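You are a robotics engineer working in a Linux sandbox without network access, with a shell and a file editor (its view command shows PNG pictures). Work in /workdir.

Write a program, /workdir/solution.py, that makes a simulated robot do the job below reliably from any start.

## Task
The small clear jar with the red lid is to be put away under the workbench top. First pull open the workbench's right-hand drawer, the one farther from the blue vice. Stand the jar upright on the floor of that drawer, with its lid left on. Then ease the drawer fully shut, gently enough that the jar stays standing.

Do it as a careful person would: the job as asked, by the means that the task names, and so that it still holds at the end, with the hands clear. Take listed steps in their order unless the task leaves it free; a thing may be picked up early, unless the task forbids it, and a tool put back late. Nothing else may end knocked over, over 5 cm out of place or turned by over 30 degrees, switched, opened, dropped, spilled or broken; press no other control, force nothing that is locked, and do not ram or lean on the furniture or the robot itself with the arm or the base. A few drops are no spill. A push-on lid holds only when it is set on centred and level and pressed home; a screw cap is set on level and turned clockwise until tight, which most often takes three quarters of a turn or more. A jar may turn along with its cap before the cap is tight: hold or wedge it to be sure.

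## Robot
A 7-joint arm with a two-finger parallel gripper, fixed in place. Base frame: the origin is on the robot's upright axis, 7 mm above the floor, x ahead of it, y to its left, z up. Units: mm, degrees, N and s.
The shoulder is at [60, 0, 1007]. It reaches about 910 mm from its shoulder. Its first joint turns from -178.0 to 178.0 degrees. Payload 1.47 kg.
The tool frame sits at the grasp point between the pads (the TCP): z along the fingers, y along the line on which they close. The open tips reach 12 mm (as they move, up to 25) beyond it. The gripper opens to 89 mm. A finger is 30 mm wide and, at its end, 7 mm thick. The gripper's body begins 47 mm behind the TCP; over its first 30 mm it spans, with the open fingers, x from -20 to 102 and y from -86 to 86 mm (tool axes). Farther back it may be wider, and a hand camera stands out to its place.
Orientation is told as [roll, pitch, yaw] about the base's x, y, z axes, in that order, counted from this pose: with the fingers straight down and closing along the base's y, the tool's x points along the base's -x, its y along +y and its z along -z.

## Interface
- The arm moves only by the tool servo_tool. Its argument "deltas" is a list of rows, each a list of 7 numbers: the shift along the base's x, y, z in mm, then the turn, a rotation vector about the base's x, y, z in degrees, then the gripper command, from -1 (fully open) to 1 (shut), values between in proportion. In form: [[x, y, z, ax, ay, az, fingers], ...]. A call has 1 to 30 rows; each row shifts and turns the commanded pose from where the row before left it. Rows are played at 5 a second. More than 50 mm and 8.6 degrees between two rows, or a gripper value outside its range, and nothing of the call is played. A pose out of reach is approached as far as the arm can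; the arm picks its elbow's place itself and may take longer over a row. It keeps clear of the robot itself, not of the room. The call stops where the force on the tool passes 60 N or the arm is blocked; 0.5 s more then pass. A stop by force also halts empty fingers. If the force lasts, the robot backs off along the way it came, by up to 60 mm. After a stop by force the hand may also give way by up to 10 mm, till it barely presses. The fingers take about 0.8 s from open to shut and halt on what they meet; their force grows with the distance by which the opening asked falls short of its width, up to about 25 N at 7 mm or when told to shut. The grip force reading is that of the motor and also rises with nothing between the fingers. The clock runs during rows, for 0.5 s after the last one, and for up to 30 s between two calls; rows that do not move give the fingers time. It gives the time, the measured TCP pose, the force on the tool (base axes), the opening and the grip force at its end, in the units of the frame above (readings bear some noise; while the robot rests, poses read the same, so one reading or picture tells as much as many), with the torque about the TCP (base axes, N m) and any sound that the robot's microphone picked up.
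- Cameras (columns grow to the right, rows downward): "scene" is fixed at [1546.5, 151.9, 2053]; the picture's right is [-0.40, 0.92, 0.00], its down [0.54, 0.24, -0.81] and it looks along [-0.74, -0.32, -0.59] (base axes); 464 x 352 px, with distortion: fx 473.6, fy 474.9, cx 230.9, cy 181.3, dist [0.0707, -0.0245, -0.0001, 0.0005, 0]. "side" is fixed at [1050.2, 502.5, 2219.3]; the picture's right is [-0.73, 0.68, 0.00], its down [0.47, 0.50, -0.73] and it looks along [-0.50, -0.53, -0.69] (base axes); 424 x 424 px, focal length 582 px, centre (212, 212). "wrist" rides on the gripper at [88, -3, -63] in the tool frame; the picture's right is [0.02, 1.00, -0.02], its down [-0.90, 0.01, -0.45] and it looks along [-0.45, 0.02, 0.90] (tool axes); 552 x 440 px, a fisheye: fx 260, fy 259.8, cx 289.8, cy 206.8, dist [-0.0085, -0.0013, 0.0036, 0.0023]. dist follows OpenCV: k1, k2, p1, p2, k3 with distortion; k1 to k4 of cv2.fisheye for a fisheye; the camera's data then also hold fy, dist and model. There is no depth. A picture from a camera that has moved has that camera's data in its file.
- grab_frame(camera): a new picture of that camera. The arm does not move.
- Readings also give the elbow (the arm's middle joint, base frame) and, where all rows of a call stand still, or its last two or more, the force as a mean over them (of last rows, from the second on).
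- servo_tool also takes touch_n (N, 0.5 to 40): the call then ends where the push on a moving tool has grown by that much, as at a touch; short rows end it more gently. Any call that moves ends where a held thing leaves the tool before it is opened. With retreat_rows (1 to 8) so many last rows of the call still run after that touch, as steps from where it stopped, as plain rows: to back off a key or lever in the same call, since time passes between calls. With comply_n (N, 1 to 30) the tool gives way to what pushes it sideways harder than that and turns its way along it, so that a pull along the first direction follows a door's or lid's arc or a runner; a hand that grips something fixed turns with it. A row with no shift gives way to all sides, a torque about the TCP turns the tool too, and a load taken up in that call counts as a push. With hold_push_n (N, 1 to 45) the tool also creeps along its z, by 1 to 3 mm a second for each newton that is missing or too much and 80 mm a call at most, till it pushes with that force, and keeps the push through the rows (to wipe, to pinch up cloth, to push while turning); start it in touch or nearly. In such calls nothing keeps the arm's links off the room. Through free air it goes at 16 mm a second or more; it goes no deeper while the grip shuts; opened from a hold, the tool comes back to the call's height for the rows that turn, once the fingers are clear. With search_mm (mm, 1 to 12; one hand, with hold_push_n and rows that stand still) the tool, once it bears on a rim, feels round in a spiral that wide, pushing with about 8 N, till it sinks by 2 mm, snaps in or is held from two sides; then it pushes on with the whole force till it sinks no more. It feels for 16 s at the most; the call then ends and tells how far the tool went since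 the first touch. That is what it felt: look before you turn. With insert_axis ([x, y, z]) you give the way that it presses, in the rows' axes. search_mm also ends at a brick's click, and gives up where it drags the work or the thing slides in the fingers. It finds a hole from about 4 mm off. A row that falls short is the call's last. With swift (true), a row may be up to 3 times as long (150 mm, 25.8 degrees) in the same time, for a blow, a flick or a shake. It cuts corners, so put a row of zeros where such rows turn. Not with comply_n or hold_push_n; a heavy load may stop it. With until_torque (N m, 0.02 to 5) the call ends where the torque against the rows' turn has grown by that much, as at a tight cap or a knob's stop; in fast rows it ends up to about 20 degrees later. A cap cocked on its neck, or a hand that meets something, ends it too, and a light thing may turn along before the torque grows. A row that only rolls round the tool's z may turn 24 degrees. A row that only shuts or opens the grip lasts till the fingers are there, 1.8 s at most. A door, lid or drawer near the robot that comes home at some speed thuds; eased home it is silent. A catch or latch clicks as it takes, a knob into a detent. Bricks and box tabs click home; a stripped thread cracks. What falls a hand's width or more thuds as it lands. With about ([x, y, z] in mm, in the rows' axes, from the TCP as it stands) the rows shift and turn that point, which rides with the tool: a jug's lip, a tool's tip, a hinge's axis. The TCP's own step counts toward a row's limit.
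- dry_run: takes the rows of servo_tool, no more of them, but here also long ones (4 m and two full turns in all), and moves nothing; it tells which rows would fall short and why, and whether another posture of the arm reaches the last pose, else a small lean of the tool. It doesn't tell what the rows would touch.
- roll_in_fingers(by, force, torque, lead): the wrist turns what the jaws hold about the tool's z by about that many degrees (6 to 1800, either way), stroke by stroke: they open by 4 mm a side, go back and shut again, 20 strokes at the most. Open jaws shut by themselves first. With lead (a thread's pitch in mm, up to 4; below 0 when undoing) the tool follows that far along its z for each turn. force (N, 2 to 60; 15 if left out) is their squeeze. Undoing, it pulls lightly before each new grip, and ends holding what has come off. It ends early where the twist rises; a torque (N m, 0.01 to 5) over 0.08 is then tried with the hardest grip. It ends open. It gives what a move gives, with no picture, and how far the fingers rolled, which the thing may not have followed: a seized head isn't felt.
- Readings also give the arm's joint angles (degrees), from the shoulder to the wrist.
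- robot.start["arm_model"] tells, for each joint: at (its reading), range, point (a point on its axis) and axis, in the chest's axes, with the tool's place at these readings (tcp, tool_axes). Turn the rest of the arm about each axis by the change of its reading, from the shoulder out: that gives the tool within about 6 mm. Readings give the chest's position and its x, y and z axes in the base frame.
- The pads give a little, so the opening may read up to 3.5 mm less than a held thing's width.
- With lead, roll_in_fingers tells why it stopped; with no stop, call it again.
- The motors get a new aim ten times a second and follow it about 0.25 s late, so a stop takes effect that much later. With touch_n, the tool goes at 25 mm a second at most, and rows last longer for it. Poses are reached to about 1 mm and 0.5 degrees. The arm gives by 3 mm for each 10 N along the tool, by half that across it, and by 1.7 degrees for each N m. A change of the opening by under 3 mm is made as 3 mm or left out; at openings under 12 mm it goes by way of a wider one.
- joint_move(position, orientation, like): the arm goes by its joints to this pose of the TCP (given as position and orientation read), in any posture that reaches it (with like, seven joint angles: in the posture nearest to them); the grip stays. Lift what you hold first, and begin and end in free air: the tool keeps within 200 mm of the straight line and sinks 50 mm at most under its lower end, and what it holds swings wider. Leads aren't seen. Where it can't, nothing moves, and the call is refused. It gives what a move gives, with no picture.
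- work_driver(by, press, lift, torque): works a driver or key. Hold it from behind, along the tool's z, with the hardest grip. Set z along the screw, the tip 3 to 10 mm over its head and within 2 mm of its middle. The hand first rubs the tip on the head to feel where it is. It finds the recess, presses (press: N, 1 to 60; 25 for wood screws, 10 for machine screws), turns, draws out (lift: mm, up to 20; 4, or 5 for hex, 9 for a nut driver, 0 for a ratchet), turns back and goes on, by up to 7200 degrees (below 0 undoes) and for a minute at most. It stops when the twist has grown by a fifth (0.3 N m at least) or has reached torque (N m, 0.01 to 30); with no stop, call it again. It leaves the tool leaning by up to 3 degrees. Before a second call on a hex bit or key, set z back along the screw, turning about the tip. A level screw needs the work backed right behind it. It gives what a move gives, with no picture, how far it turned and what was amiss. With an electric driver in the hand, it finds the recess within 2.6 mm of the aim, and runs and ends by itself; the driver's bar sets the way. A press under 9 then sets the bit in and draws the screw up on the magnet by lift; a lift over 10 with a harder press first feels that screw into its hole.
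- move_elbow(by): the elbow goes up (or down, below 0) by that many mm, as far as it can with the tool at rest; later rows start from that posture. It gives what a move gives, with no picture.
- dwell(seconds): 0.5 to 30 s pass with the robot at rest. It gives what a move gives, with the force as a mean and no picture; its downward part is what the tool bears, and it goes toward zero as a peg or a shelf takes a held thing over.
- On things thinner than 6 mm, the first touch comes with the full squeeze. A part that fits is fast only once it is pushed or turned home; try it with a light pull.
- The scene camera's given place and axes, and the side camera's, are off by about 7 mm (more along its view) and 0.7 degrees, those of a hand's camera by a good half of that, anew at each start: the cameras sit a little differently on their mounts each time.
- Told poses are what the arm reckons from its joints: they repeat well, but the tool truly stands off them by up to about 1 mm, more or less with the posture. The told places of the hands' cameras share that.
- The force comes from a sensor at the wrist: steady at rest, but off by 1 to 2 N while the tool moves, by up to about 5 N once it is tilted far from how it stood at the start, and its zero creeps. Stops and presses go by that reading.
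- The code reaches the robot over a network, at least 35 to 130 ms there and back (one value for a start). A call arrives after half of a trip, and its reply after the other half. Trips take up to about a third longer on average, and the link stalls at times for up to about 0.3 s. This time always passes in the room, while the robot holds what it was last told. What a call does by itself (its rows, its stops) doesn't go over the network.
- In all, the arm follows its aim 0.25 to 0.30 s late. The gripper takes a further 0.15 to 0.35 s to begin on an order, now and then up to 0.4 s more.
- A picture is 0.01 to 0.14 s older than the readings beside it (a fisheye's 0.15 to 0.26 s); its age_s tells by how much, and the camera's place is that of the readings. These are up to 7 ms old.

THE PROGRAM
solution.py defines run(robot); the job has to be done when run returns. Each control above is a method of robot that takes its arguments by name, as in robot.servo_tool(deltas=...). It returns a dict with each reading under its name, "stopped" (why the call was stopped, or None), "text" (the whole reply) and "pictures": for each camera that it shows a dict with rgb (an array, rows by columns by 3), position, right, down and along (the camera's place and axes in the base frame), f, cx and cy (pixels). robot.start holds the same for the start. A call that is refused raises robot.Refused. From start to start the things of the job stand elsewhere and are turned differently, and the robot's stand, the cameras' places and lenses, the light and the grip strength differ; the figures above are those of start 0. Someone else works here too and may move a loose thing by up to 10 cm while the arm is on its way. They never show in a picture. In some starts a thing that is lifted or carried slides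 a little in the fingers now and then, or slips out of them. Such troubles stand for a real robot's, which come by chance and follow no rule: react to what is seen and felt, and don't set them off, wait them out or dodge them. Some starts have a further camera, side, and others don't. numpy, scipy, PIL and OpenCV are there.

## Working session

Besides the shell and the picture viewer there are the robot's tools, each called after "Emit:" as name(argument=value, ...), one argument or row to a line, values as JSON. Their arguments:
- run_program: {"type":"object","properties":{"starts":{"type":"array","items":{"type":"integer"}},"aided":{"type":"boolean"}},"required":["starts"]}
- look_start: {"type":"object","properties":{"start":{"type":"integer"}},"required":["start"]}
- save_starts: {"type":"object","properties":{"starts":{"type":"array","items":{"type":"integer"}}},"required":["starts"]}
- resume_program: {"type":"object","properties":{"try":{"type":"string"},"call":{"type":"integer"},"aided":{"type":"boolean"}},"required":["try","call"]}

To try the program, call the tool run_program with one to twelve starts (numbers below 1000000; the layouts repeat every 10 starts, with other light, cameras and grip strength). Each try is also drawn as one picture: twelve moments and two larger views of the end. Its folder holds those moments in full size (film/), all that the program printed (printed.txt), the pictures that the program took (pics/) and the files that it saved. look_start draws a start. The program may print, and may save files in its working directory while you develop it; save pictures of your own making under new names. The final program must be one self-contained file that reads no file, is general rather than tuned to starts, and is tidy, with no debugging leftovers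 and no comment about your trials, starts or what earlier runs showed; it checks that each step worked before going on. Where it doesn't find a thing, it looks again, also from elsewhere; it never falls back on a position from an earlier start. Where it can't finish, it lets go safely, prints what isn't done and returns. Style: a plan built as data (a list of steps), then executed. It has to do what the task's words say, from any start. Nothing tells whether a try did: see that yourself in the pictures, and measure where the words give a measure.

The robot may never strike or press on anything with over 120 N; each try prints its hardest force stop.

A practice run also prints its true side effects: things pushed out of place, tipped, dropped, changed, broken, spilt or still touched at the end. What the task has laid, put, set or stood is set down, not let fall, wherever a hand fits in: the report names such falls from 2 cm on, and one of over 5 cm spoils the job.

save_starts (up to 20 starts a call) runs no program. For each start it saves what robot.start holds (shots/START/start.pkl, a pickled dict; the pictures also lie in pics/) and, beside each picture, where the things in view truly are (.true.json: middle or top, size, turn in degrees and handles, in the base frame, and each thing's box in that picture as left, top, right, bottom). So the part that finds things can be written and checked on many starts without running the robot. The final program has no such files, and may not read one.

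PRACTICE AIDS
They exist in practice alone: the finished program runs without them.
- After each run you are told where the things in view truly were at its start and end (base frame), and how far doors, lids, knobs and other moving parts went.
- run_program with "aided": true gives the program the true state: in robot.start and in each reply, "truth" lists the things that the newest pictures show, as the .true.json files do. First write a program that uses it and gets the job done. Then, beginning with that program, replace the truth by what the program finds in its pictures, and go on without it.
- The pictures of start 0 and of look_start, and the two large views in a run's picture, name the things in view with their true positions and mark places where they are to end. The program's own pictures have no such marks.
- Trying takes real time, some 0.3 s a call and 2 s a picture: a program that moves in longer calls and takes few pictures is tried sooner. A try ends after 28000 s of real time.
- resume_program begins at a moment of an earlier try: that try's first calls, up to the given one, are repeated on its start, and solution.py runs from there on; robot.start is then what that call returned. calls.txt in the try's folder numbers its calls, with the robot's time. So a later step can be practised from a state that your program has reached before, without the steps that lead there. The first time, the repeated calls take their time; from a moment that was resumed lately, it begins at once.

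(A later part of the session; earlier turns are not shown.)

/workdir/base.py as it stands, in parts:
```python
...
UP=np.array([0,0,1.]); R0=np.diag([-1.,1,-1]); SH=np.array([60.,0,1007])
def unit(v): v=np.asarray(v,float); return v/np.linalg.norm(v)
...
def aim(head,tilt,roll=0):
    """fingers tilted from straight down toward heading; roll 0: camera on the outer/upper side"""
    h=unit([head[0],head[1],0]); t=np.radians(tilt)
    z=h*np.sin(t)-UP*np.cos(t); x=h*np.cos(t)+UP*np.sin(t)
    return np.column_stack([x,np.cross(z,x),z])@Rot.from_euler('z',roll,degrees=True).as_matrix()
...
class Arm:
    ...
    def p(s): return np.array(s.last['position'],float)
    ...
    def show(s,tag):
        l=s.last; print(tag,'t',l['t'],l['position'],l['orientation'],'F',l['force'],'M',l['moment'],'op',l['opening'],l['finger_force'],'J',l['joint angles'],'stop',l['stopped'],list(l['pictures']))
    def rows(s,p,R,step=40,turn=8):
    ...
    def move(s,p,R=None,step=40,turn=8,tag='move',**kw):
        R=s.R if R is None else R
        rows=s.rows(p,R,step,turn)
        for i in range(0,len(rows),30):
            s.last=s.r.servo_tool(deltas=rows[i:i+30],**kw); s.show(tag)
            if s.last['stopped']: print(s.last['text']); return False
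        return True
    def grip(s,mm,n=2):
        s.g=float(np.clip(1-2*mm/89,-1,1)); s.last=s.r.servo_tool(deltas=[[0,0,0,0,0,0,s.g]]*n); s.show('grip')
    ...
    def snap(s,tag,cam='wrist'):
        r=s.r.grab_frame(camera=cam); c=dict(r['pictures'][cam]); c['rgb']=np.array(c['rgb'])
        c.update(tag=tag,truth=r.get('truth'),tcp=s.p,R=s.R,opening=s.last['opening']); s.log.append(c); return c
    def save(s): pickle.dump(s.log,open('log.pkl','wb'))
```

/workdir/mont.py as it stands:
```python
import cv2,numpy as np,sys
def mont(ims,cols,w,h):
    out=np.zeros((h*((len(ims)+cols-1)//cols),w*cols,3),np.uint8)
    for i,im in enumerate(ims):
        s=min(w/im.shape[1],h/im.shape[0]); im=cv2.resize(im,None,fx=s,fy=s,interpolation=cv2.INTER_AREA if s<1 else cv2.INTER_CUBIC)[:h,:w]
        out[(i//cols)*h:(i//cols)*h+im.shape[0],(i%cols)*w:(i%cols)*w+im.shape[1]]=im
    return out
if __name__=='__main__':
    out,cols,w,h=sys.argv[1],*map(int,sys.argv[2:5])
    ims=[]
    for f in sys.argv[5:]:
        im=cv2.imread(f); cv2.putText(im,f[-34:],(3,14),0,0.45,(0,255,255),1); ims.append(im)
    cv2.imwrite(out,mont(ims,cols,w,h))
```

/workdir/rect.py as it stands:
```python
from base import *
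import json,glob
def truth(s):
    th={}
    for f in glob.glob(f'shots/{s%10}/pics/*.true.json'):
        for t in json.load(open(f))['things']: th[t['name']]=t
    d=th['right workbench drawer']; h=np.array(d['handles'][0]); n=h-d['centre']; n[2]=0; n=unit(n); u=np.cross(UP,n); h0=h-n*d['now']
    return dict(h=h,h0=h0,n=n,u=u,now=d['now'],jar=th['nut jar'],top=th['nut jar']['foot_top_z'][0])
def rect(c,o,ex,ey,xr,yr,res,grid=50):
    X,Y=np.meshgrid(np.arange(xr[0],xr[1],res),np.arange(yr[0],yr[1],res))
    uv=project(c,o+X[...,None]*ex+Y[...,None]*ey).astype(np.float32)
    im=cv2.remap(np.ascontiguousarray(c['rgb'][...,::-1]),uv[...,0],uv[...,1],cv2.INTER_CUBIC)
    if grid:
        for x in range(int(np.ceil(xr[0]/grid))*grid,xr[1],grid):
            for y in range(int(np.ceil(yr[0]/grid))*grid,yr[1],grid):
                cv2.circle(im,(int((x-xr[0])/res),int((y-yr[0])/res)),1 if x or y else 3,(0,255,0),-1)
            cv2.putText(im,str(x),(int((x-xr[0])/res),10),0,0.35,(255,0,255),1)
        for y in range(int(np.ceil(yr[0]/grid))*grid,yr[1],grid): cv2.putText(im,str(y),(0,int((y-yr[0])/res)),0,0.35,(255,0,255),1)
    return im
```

View /workdir/m1.png

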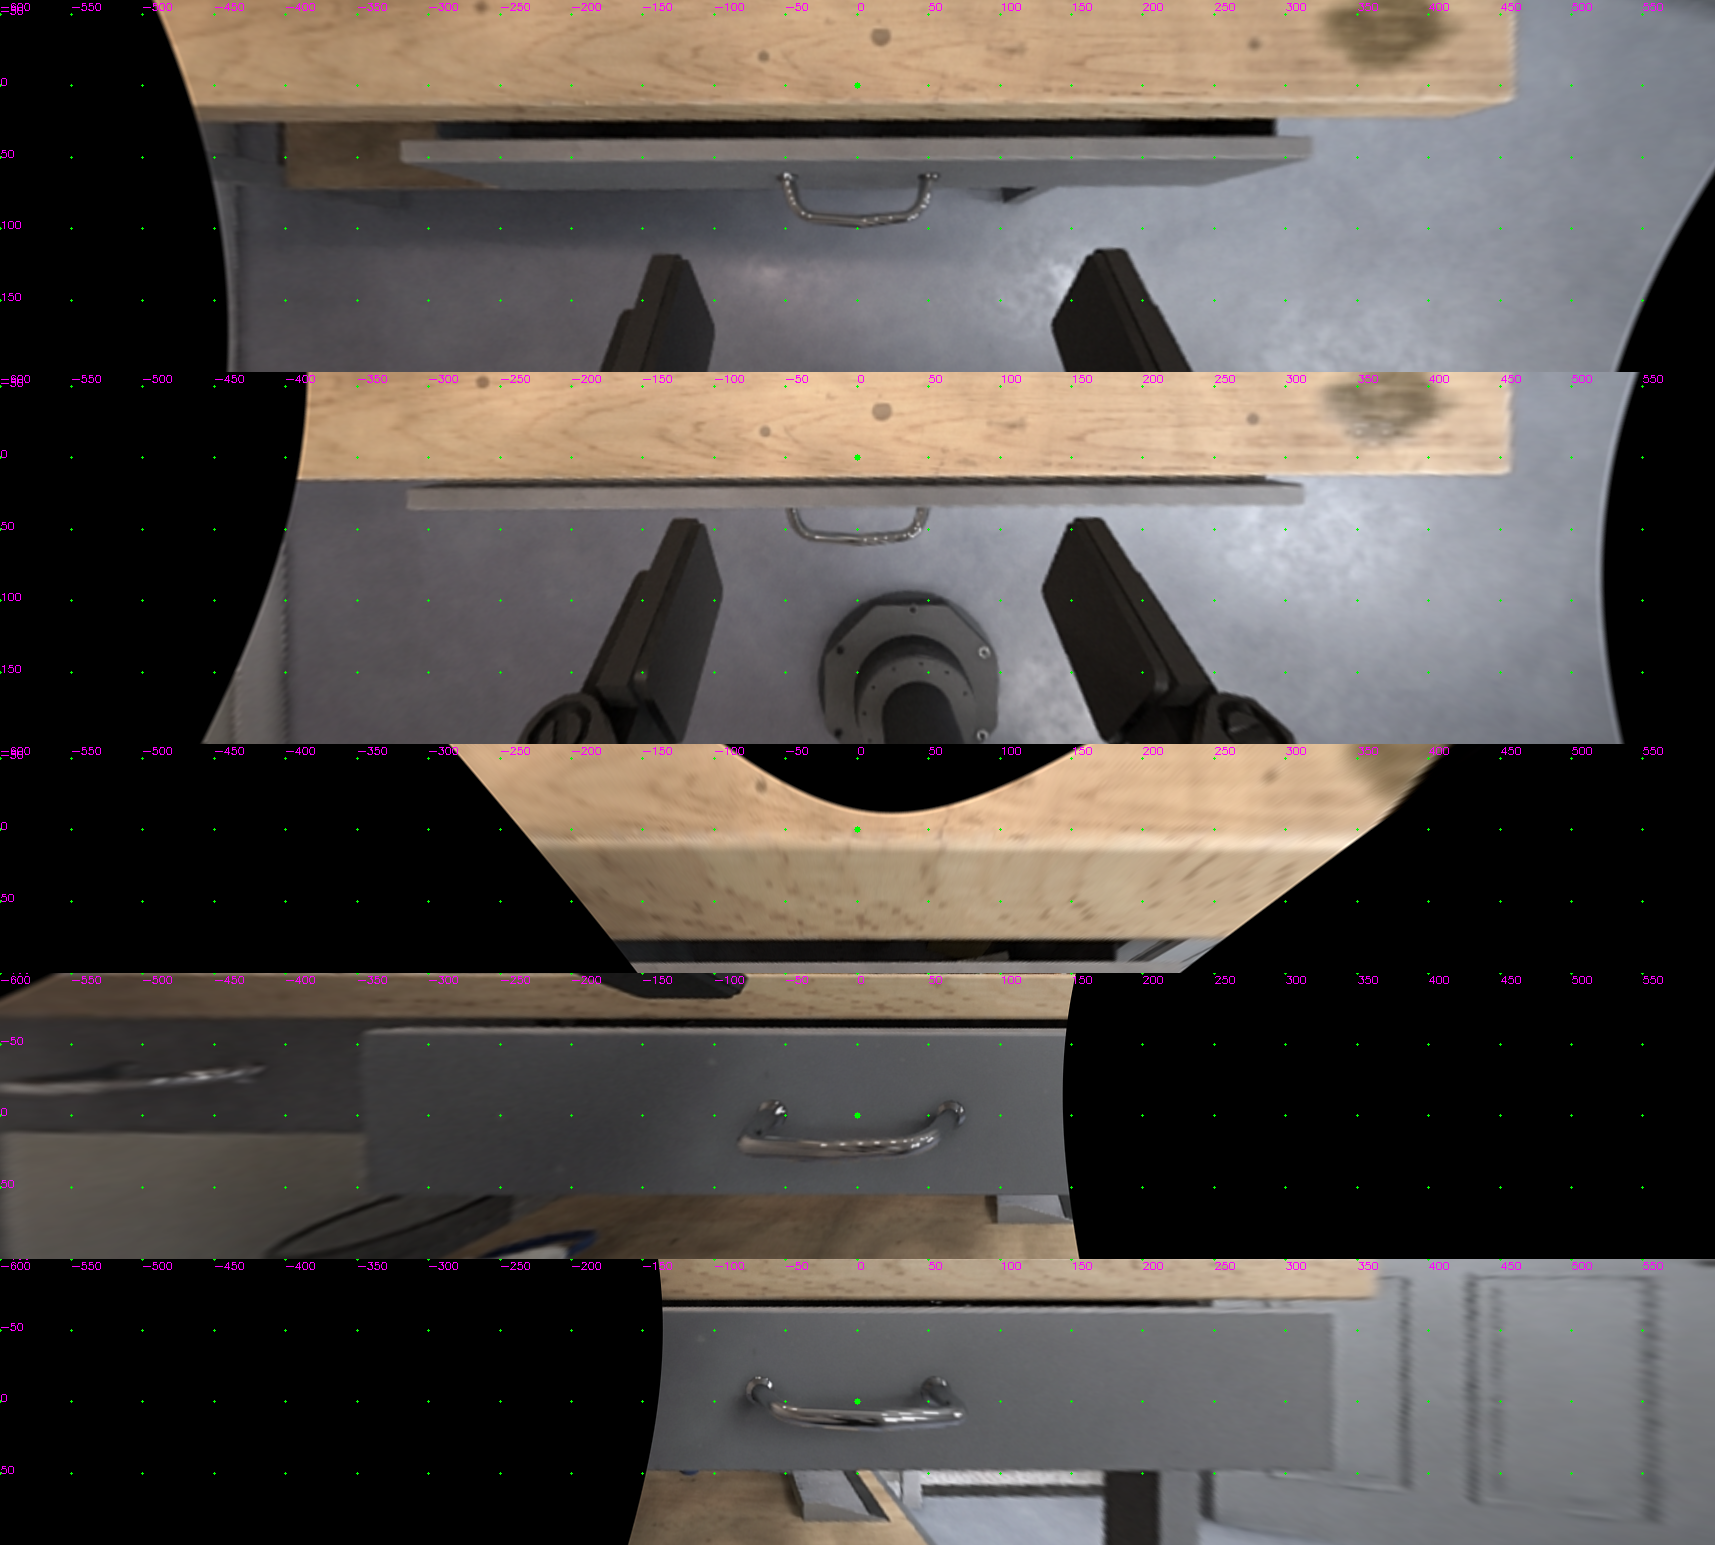

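View /workdir/m2.png

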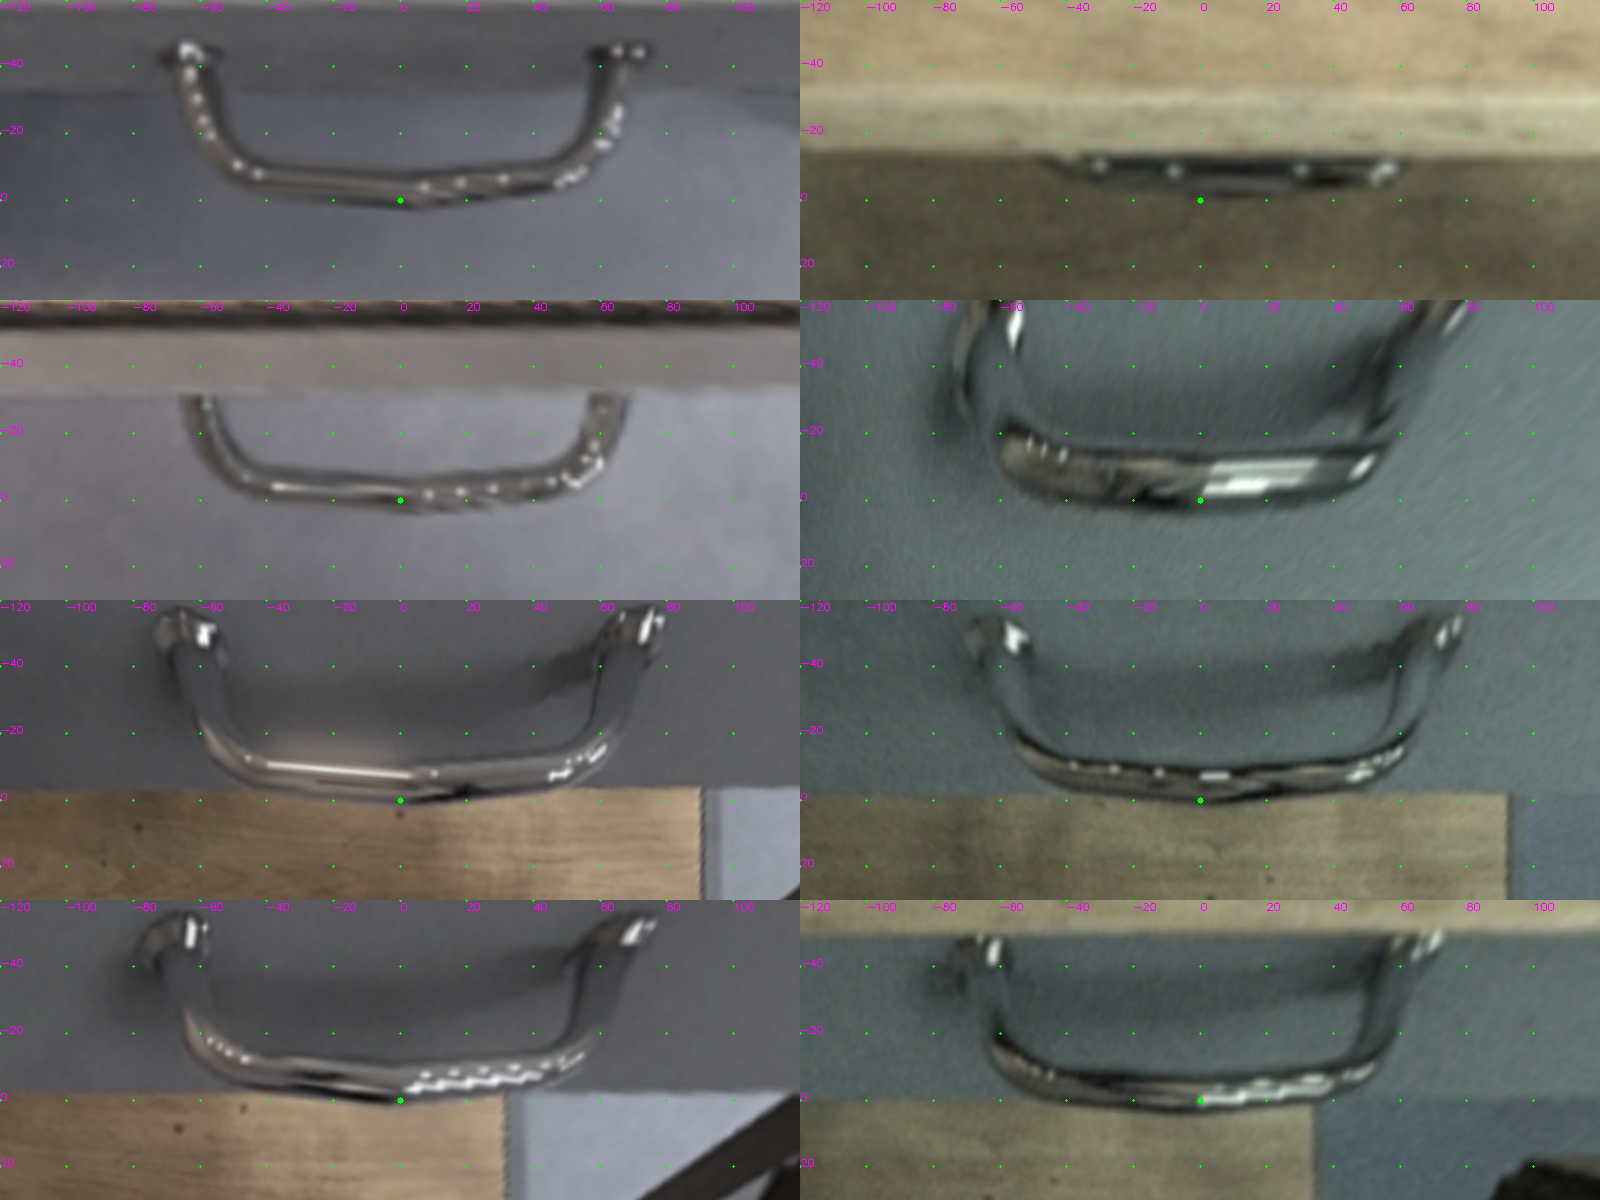

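```bash
cd /workdir; python3 - <<'E'
from rect import *
from mont import mont
c1=[];c2=[]
for s in range(20):
    st=pickle.load(open(f'shots/{s}/start.pkl','rb')); p=np.array(st['position'])
    for k in('scene','side'):
        if k in st['pictures']:
            c=st['pictures'][k]; d=p+UP*100-c['position']; D=np.linalg.norm(d); d/=D
            c1.append((abs(d[1]),s,k,c,p,D/c['f'])); c2.append((abs(d[0]),s,k,c,p,D/c['f']))
c1.sort(key=lambda x:-x[0]); c2.sort(key=lambda x:-x[0])
ims=[]
for x in c1[:4]: print(x[:3],x[5]); ims.append(rect(x[3],x[4],np.array([-1,0,0.]),-UP,(-140,140),(-330,40),0.6,20))
for x in c2[:4]: print(x[:3],x[5]); ims.append(rect(x[3],x[4],np.array([0,1,0.]),-UP,(-140,140),(-330,40),0.6,20))
cv2.imwrite('m1.png',mont(ims,4,467,617))
ims=[]
for s in (0,6,7,9):
    st=pickle.load(open(f'shots/{s}/start.pkl','rb'))
    ims.append(rect(st['pictures']['scene'],np.array([0,0,740.]),np.array([1,0,0.]),np.array([0,-1,0.]),(-300,300),(-300,300),1.5))
cv2.imwrite('m2.png',(255*(np.hstack(ims)/255.)**0.6).astype(np.uint8))
E
```

```text
(np.float64(0.9605220674947317), 5, 'scene') 4.049574719816914
(np.float64(0.8707719440263393), 18, 'scene') 3.253619797585124
(np.float64(0.832700988952862), 8, 'scene') 2.6857929808210605
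(np.float64(0.7614003558189537), 17, 'side') 2.215105849162799
(np.float64(0.9337972054626038), 19, 'side') 1.7697328886319899
(np.float64(0.9138854922826732), 14, 'scene') 2.3028452900259917
(np.float64(0.8700312468201226), 19, 'scene') 2.5676684719714022
(np.float64(0.8562959785954928), 10, 'side') 2.382353825071132
```

View /workdir/m1.png

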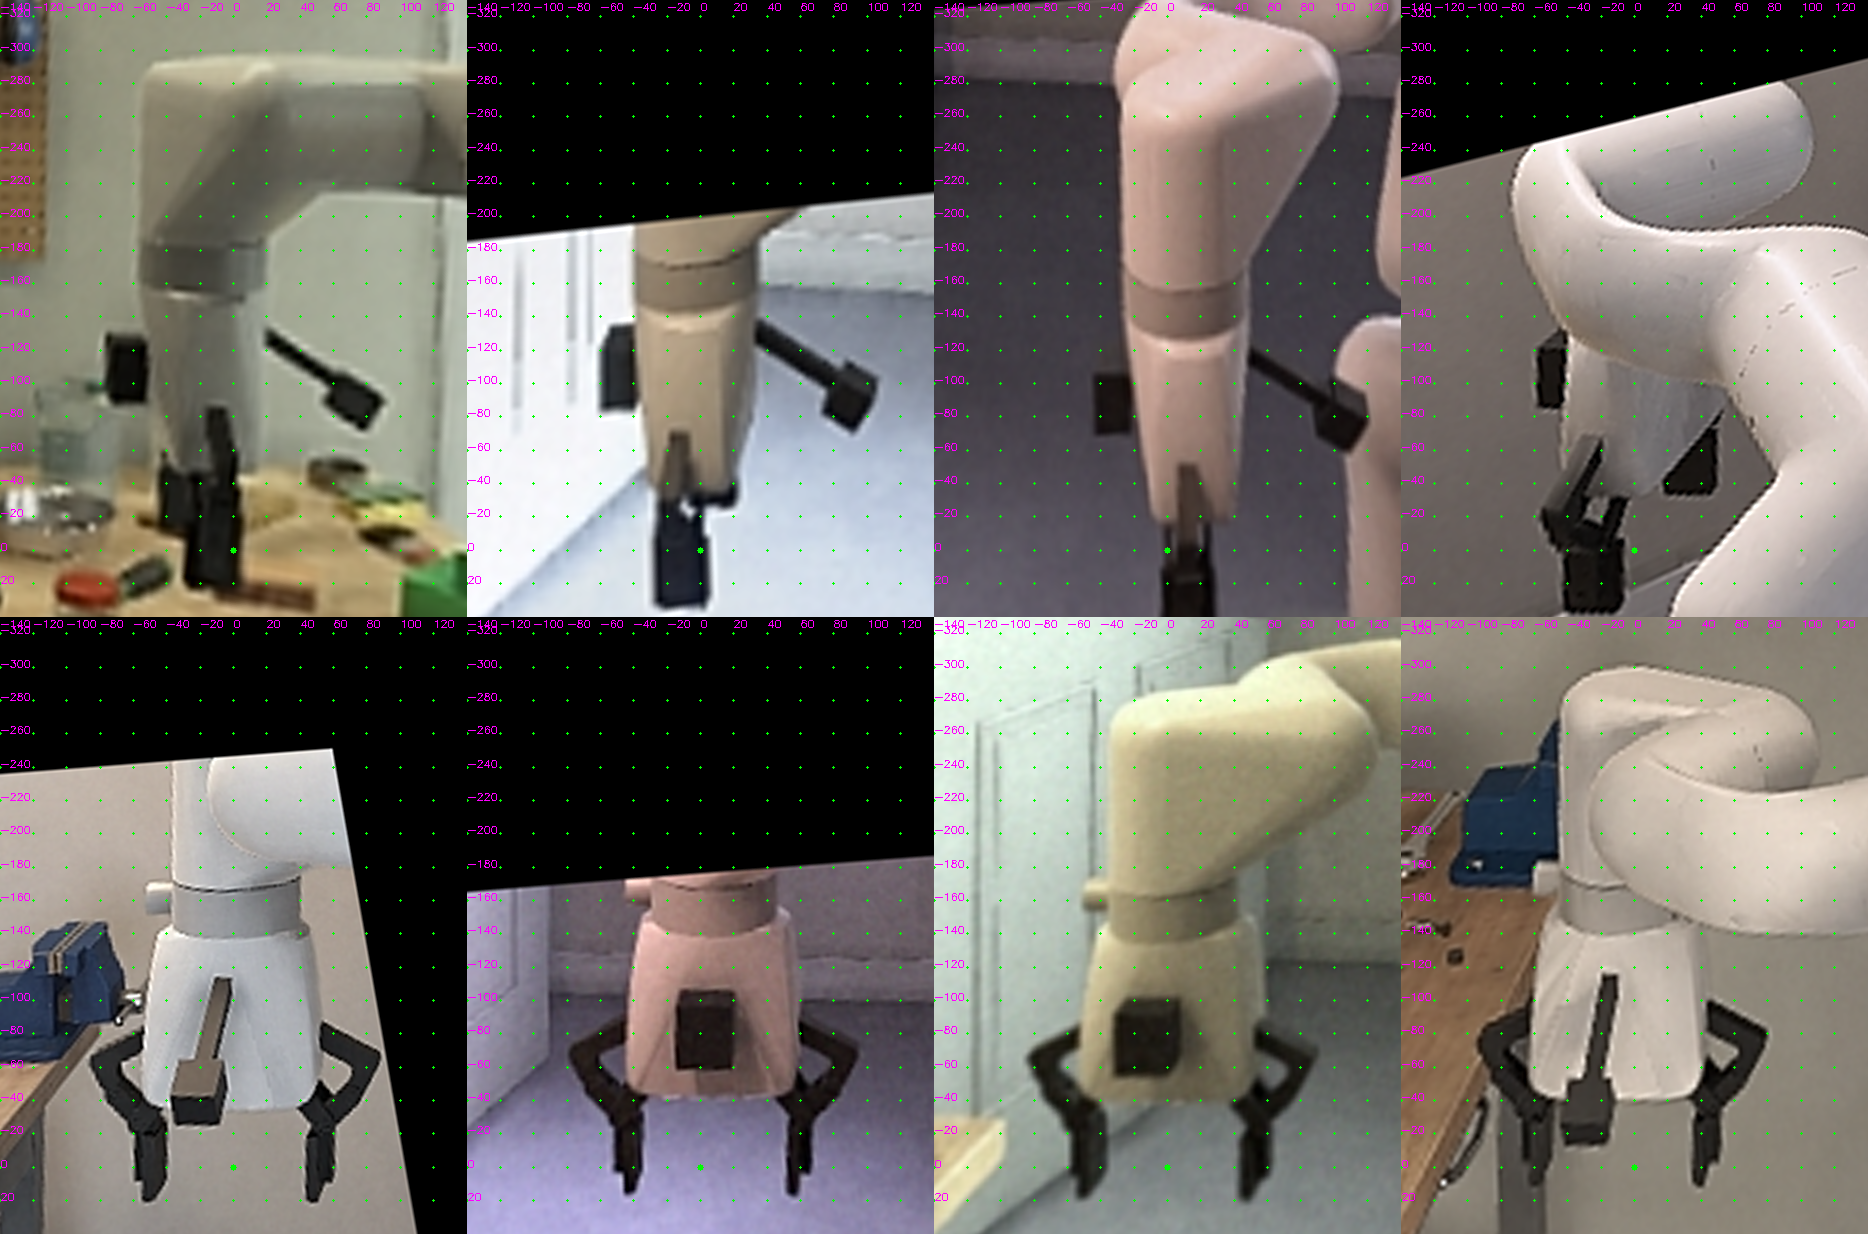

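View /workdir/m2.png

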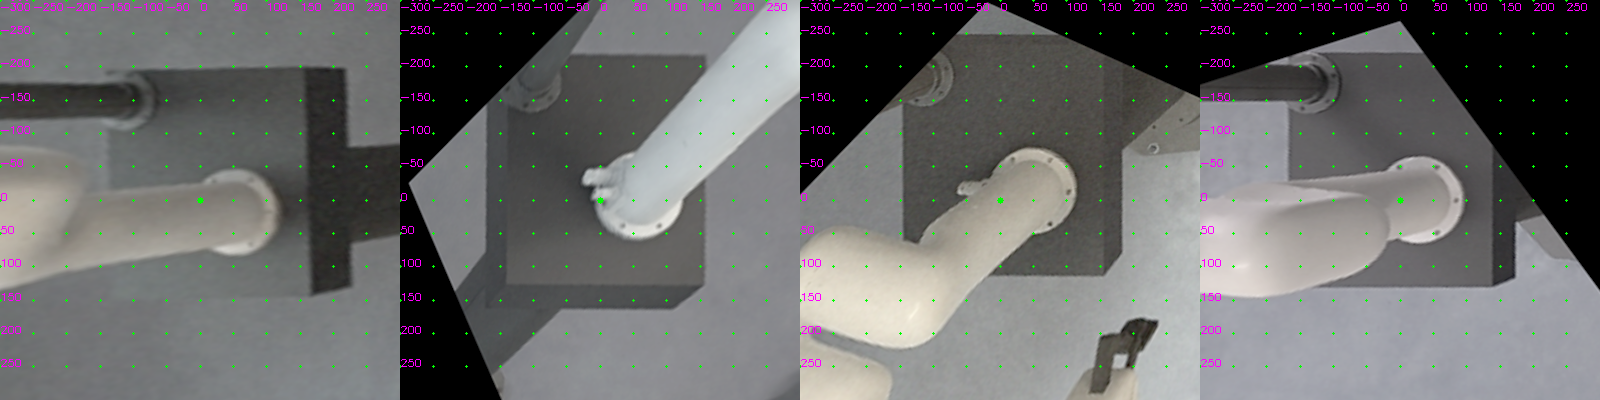

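```bash
cd /workdir; sed -i "s/,'stop',l\['stopped'\],list(l\['pictures'\]))/,'el',l['elbow'][2],l['stopped'] or '',l.get('sound',''))/" base.py
cat base.py > solution.py; cat >> solution.py <<'E'
def tilt_at(X): return float(np.interp(X,[10,90,200],[78,50,30]))
def jar_tilt(p):
    d=p-SH; r=np.hypot(d[0],d[1])
    for t in range(20,70,2):
        s,c=np.sin(np.radians(t)),np.cos(np.radians(t))
        if np.hypot(r-255*s-76*c,d[2]+255*c-76*s)<622: break
    return t
def run(robot):
    a=Arm(robot); th={t['name']:t for t in robot.start['truth']}
    d=th['right workbench drawer']; h=np.array(d['handles'][0]); n=h-d['centre']; n[2]=0; n=unit(n); u=np.cross(UP,n); h=h-3*n; h0=h-n*d['now']
    jar=np.array(th['nut jar']['centre']); X=d['now']; foot,top=th['nut jar']['foot_top_z']
    roll=-90
    def hp(X,back=0):
        R=aim(-n,tilt_at(X),roll); return h0+n*X-R[:,2]*(10+back),R
    try:
        a.move(h0+n*170+UP*380,aim(-n,45)); a.snap('s2')
        a.move(h0+n*20+UP*300,aim(-n,30)); a.snap('s3')
        a.move(h+n*110+UP*50,aim(-n,50,roll)); a.snap('h1')
        a.grip(32,1)
        a.move(*hp(X,45)); a.snap('h2')
        a.move(*hp(X),step=10,touch_n=8); a.snap('h3')
        a.grip(0,1); a.snap('h4')
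        for x in np.linspace(X,280,8)[1:]: a.move(*hp(x),step=10,turn=3,tag='pull')
        a.snap('h5'); a.snap('open','scene')
        a.grip(32,1)
        a.move(*hp(280,50)); a.g=-1
        a.move(h0+n*260+UP*200,aim(-n,25,roll))
        a.move(h0+n*160+UP*220,aim(-n,30,0)); a.snap('d1')
        a.move(h0+n*160+UP*220+u*100,aim(-n,30,0)); c=a.snap('d2')
        for t in c['truth']:
            q=np.array(t['centre'])-h0; print(t['name'],'u %.0f n %.0f z %.0f'%(q@u,q@n,q[2]),t.get('size'),t.get('foot_top_z'),t.get('now'))
        g=np.array([jar[0],jar[1],top-30]); tl=jar_tilt(g); R=aim(g-SH,tl); print('tilt',tl)
        a.move(g-R[:,2]*110+UP*30,R); a.snap('j1')
        a.move(g-R[:,2]*70,R); a.snap('j2')
        a.move(g-R[:,2]*8,R,step=10,touch_n=6); a.snap('j3')
        a.grip(0,1); a.snap('j4')
        a.move(a.p+UP*80,R,step=15); a.snap('j5')
        R=aim(-n,tl)
        q=h0+n*85; q[2]=g[2]+60
        a.move(q-R[:,2]*8,R,step=20); a.snap('p1')
        a.move(a.p-UP*170,R,step=15,touch_n=8)
        a.move(a.p-UP*70,R,step=3,touch_n=4); a.snap('p2'); a.snap('p2s','scene'); print('floor rel bench',a.p[2]+R[2,2]*8-g[2])
        a.grip(89,1); a.move(a.p-R[:,2]*70,step=15); a.snap('p3')
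        a.move(h0+n*160+UP*220,aim(-n,30,0)); a.snap('p4')
        a.move(h0+n*260+UP*200,aim(-n,25,roll))
        a.grip(32,1)
        a.move(*hp(280,50))
        a.move(*hp(280),step=10,touch_n=8); a.grip(0,1)
        for x in np.linspace(280,10,8)[1:]: a.move(*hp(x),step=7,turn=3,tag='push')
        a.move(*hp(-10),step=2,touch_n=15,tag='home'); a.snap('c1')
        a.grip(32,1); a.move(*hp(0,60)); a.snap('c2')
    finally: a.save()
E
```

```text
(no output)
```

Emit:
run_program(
  starts=[0,6],
  aided=true,
)

```text
start 0: the program ran to its end; ended at 95 s after 67 calls; force stops 0; side effects: none; picture: runs/003_start0/film.png
truly, at the start (base frame, mm): right workbench drawer middle [192.0, -897.0, 728.0], slid to 0.0 (shut 0.0, open 544.0); nut jar middle [285.0, -822.0, 893.0], turned 76.0 degrees
truly, at the end (base frame, mm): right workbench drawer middle [192.0, -897.0, 728.0], slid to -0.0 (shut 0.0, open 544.0); nut jar middle [192.0, -862.0, 740.0], turned 61.0 degrees; jar lid middle [192.0, -862.0, 777.0], turned 61.0 degrees; cross screwdriver middle [167.0, -913.0, 867.0], turned -12.0 degrees; hammer middle [469.0, -901.0, 868.0], turned -156.0 degrees; spent battery tub middle [-148.0, -832.0, 890.0], turned -126.0 degrees; steel parts dish middle [163.0, -1027.0, 875.0], turned -171.0 degrees; sanding block middle [-58.0, -961.0, 868.0], turned 129.0 degrees
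truly, parts that move: right workbench drawer slides from 0 (shut) to 544 (open) mm: 0 at the start, 0 to 278.2 on the way, -0 at the end; started screw turns from 0 (shut) to 1656 (open) degrees: 0 at the start, 0 to 0 on the way, 0 at the end; started nail slides from 0 (shut) to 24 (open) mm: 0 at the start, 0 to 0 on the way, 0 at the end; parts scale tare button slides from 0 (shut) to 2 (open) mm: -0 at the start, -0 to -0 on the way, -0 at the end
 -57.0, 161.9, -16.6, -24.2, -44.8] el 1262.0  
push t 77.8 [185.5, -421.7, 760.0] [29.9, 0.3, -179.6] F [-1.3, 1.1, -1.5] M [-0.17, -0.3, -0.14] op 12.2 25.0 J [-23.0, 25.6, -50.4, 154.7, -22.2, -21.6, -43.1] el 1257.1  
push t 79.6 [186.1, -460.8, 760.0] [30.1, 0.1, -179.4] F [-0.8, -0.2, -0.9] M [-0.28, -0.4, -0.27] op 12.5 25.0 J [-33.3, 27.3, -43.5, 147.1, -26.7, -18.7, -41.7] el 1249.9  
push t 81.4 [186.8, -497.9, 760.2] [36.3, -0.4, -179.4] F [-0.6, 1.2, -1.9] M [-0.03, -0.05, -0.45] op 12.5 24.8 J [-31.8, 35.7, -45.4, 142.7, -22.0, -25.9, -41.5] el 1223.2  
push t 83.9 [187.2, -534.6, 760.2] [43.2, 0.0, -178.9] F [-1.1, 0.8, 0.1] M [-0.03, -0.08, -0.49] op 12.5 24.5 J [-32.3, 44.6, -45.8, 137.9, -16.6, -34.1, -41.2] el 1190.0  
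push t 85.7 [188.0, -573.0, 759.5] [51.3, -0.2, -179.5] F [-3.0, 1.4, -0.2] M [-0.06, -0.08, -0.39] op 12.2 25.0 J [-31.9, 54.7, -46.4, 131.7, -7.8, -40.8, -40.8] el 1147.1  
push t 88.2 [188.5, -609.8, 757.5] [64.3, 0.2, -179.1] F [0.6, 3.0, 2.1] M [0.0, -0.23, -0.43] op 11.8 25.5 J [-31.9, 69.6, -46.4, 123.3, 7.6, -51.6, -40.6] el 1075.0  
push t 90.0 [189.3, -650.1, 754.6] [78.3, 0.1, -179.4] F [1.1, 1.2, 3.7] M [0.02, -0.4, -0.38] op 11.0 24.9 J [-33.4, 85.5, -46.9, 108.5, 26.7, -56.4, -43.0] el 993.9  
home t 92.0 [189.5, -654.8, 754.4] [78.4, 0.3, -179.1] F [1.2, 4.0, 2.6] M [-0.12, -0.33, -0.31] op 11.0 24.4 J [-34.1, 85.8, -47.2, 107.4, 26.2, -56.3, -42.8] el 992.9 stopped in row 7: the force on the tool changed by as much as was asked; the commanded pose now lies on the row's line, as far along as the tool got 
t: 92.0
position: [189.5, -654.8, 754.4]
orientation: [78.4, 0.3, -179.1]
force: [1.2, 4.0, 2.6]
moment: [-0.12, -0.33, -0.31]
opening: 11.0
finger_force: 24.4
joint angles: [-34.1, 85.8, -47.2, 107.4, 26.2, -56.3, -42.8]
elbow: [282.9, -196.9, 992.9]
joints allow a turn about the tool's z of: [350.0, -180.0]
chest position: [-0.1, 0.1, 1007.0]
chest axes: [[1.0, 0.0, 0.0], [0.0, 1.0, -0.0001], [0.0, 0.0001, 1.0]]
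heard: click
stopped in row 7: the force on the tool changed by as much as was asked; the commanded pose now lies on the row's line, as far along as the tool got
grip t 93.9 [188.4, -655.2, 752.1] [78.3, -0.8, -178.6] F [0.4, 2.5, 0.0] M [-0.08, 0.02, -0.07] op 31.9 0.0 J [-34.2, 86.5, -47.5, 107.2, 25.9, -56.5, -43.2] el 989.9  
move t 94.9 [188.3, -598.4, 767.0] [78.0, -0.1, -179.4] F [0.3, 2.0, -0.2] M [-0.1, 0.01, -0.04] op 31.9 0.0 J [-27.7, 81.0, -45.5, 121.2, 27.4, -61.8, -42.0] el 1017.0

start 6: the program ran to its end; ended at 96 s after 67 calls; force stops 0; side effects: none; picture: runs/003_start6/film.png
truly, at the start (base frame, mm): right workbench drawer middle [656.0, -560.0, 735.0], slid to 0.0 (shut 0.0, open 544.0); nut jar middle [453.0, -560.0, 903.0], turned 17.0 degrees; jar lid middle [453.0, -560.0, 943.0], turned 17.0 degrees
truly, at the end (base frame, mm): right workbench drawer middle [656.0, -560.0, 735.0], slid to 0.0 (shut 0.0, open 544.0); nut jar middle [633.0, -533.0, 750.0], turned 22.0 degrees; jar lid middle [633.0, -533.0, 790.0], turned 22.0 degrees; cross screwdriver middle [669.0, -611.0, 876.0], turned 30.0 degrees; hammer middle [910.0, -396.0, 875.0], turned -143.0 degrees; spent battery tub middle [336.0, -694.0, 895.0], turned -144.0 degrees; sanding block middle [505.0, -749.0, 875.0], turned -139.0 degrees
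truly, parts that move: right workbench drawer slides from 0 (shut) to 544 (open) mm: 0 at the start, 0 to 278.6 on the way, 0 at the end
.1, -125.2, 20.9, 37.8] el 1293.9  
push t 80.0 [349.6, -196.1, 766.2] [29.9, 0.3, -140.1] F [1.4, 0.2, -0.7] M [0.06, -0.01, -0.24] op 12.0 28.1 J [57.9, -13.2, -100.3, 157.6, -125.3, 18.2, 36.6] el 1290.0  
push t 81.8 [374.3, -225.8, 766.0] [30.1, -0.1, -140.0] F [0.9, 2.7, -2.2] M [0.08, -0.03, -0.6] op 12.5 28.4 J [66.7, -20.8, -110.5, 152.2, -120.2, 22.4, 26.3] el 1273.9  
push t 83.7 [398.9, -254.6, 766.0] [36.2, 0.0, -140.1] F [1.7, 1.6, -2.4] M [0.06, 0.04, -0.54] op 12.0 27.6 J [70.4, -27.9, -113.5, 148.5, -129.3, 29.9, 31.0] el 1256.0  
push t 85.5 [422.2, -282.6, 765.8] [43.4, -0.2, -139.9] F [2.4, 1.0, -3.1] M [0.17, 0.0, -0.55] op 12.0 27.9 J [73.0, -34.8, -115.5, 145.5, -139.3, 38.3, 35.0] el 1234.9  
push t 87.4 [446.9, -311.9, 765.1] [51.2, 0.0, -139.9] F [1.5, 1.6, -0.6] M [0.16, -0.03, -0.51] op 12.0 28.1 J [76.6, -40.9, -118.9, 142.2, -149.6, 45.8, 39.4] el 1212.1  
push t 89.2 [470.7, -340.2, 762.8] [64.5, 0.0, -139.8] F [0.0, 1.3, -0.6] M [0.21, -0.25, -0.44] op 11.5 27.6 J [80.6, -49.4, -124.0, 140.4, -166.5, 60.7, 45.4] el 1175.1  
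push t 91.1 [495.8, -369.8, 760.3] [78.1, 0.0, -140.1] F [1.0, -0.3, 0.9] M [0.25, -0.31, -0.33] op 11.2 28.0 J [103.9, -45.7, -144.2, 135.0, -174.2, 74.2, 64.3] el 1181.0  
home t 93.5 [500.0, -374.8, 760.0] [78.0, 0.2, -139.4] F [-2.2, 0.8, -0.6] M [0.03, -0.57, 0.32] op 11.2 28.3 J [103.8, -46.0, -144.4, 133.6, -175.2, 72.7, 64.5] el 1179.9 stopped in row 9: the force on the tool changed by as much as was asked; the commanded pose now lies on the row's line, as far along as the tool got 
t: 93.5
position: [500.0, -374.8, 760.0]
orientation: [78.0, 0.2, -139.4]
force: [-2.2, 0.8, -0.6]
moment: [0.03, -0.57, 0.32]
opening: 11.2
finger_force: 28.3
joint angles: [103.8, -46.0, -144.4, 133.6, -175.2, 72.7, 64.5]
elbow: [147.3, -225.9, 1179.9]
joints allow a turn about the tool's z of: [110.0, -260.0]
chest position: [-0.1, -0.1, 1007.0]
chest axes: [[1.0, 0.0, 0.0001], [0.0, 1.0, 0.0], [-0.0001, 0.0, 1.0]]
heard: click
stopped in row 9: the force on the tool changed by as much as was asked; the commanded pose now lies on the row's line, as far along as the tool got
grip t 94.8 [499.9, -374.9, 759.8] [78.2, -0.6, -139.0] F [-0.8, 0.5, -0.8] M [-0.11, -0.1, 0.03] op 32.0 0.1 J [104.0, -45.9, -144.7, 133.6, -175.5, 72.8, 63.9] el 1179.9  
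move t 95.9 [463.5, -331.7, 772.8] [77.7, 0.0, -139.8] F [-0.7, 0.5, -0.8] M [-0.11, -0.09, 0.03] op 32.0 0.0 J [102.0, -39.7, -141.9, 145.4, -172.4, 78.5, 66.2] el 1206.0
```

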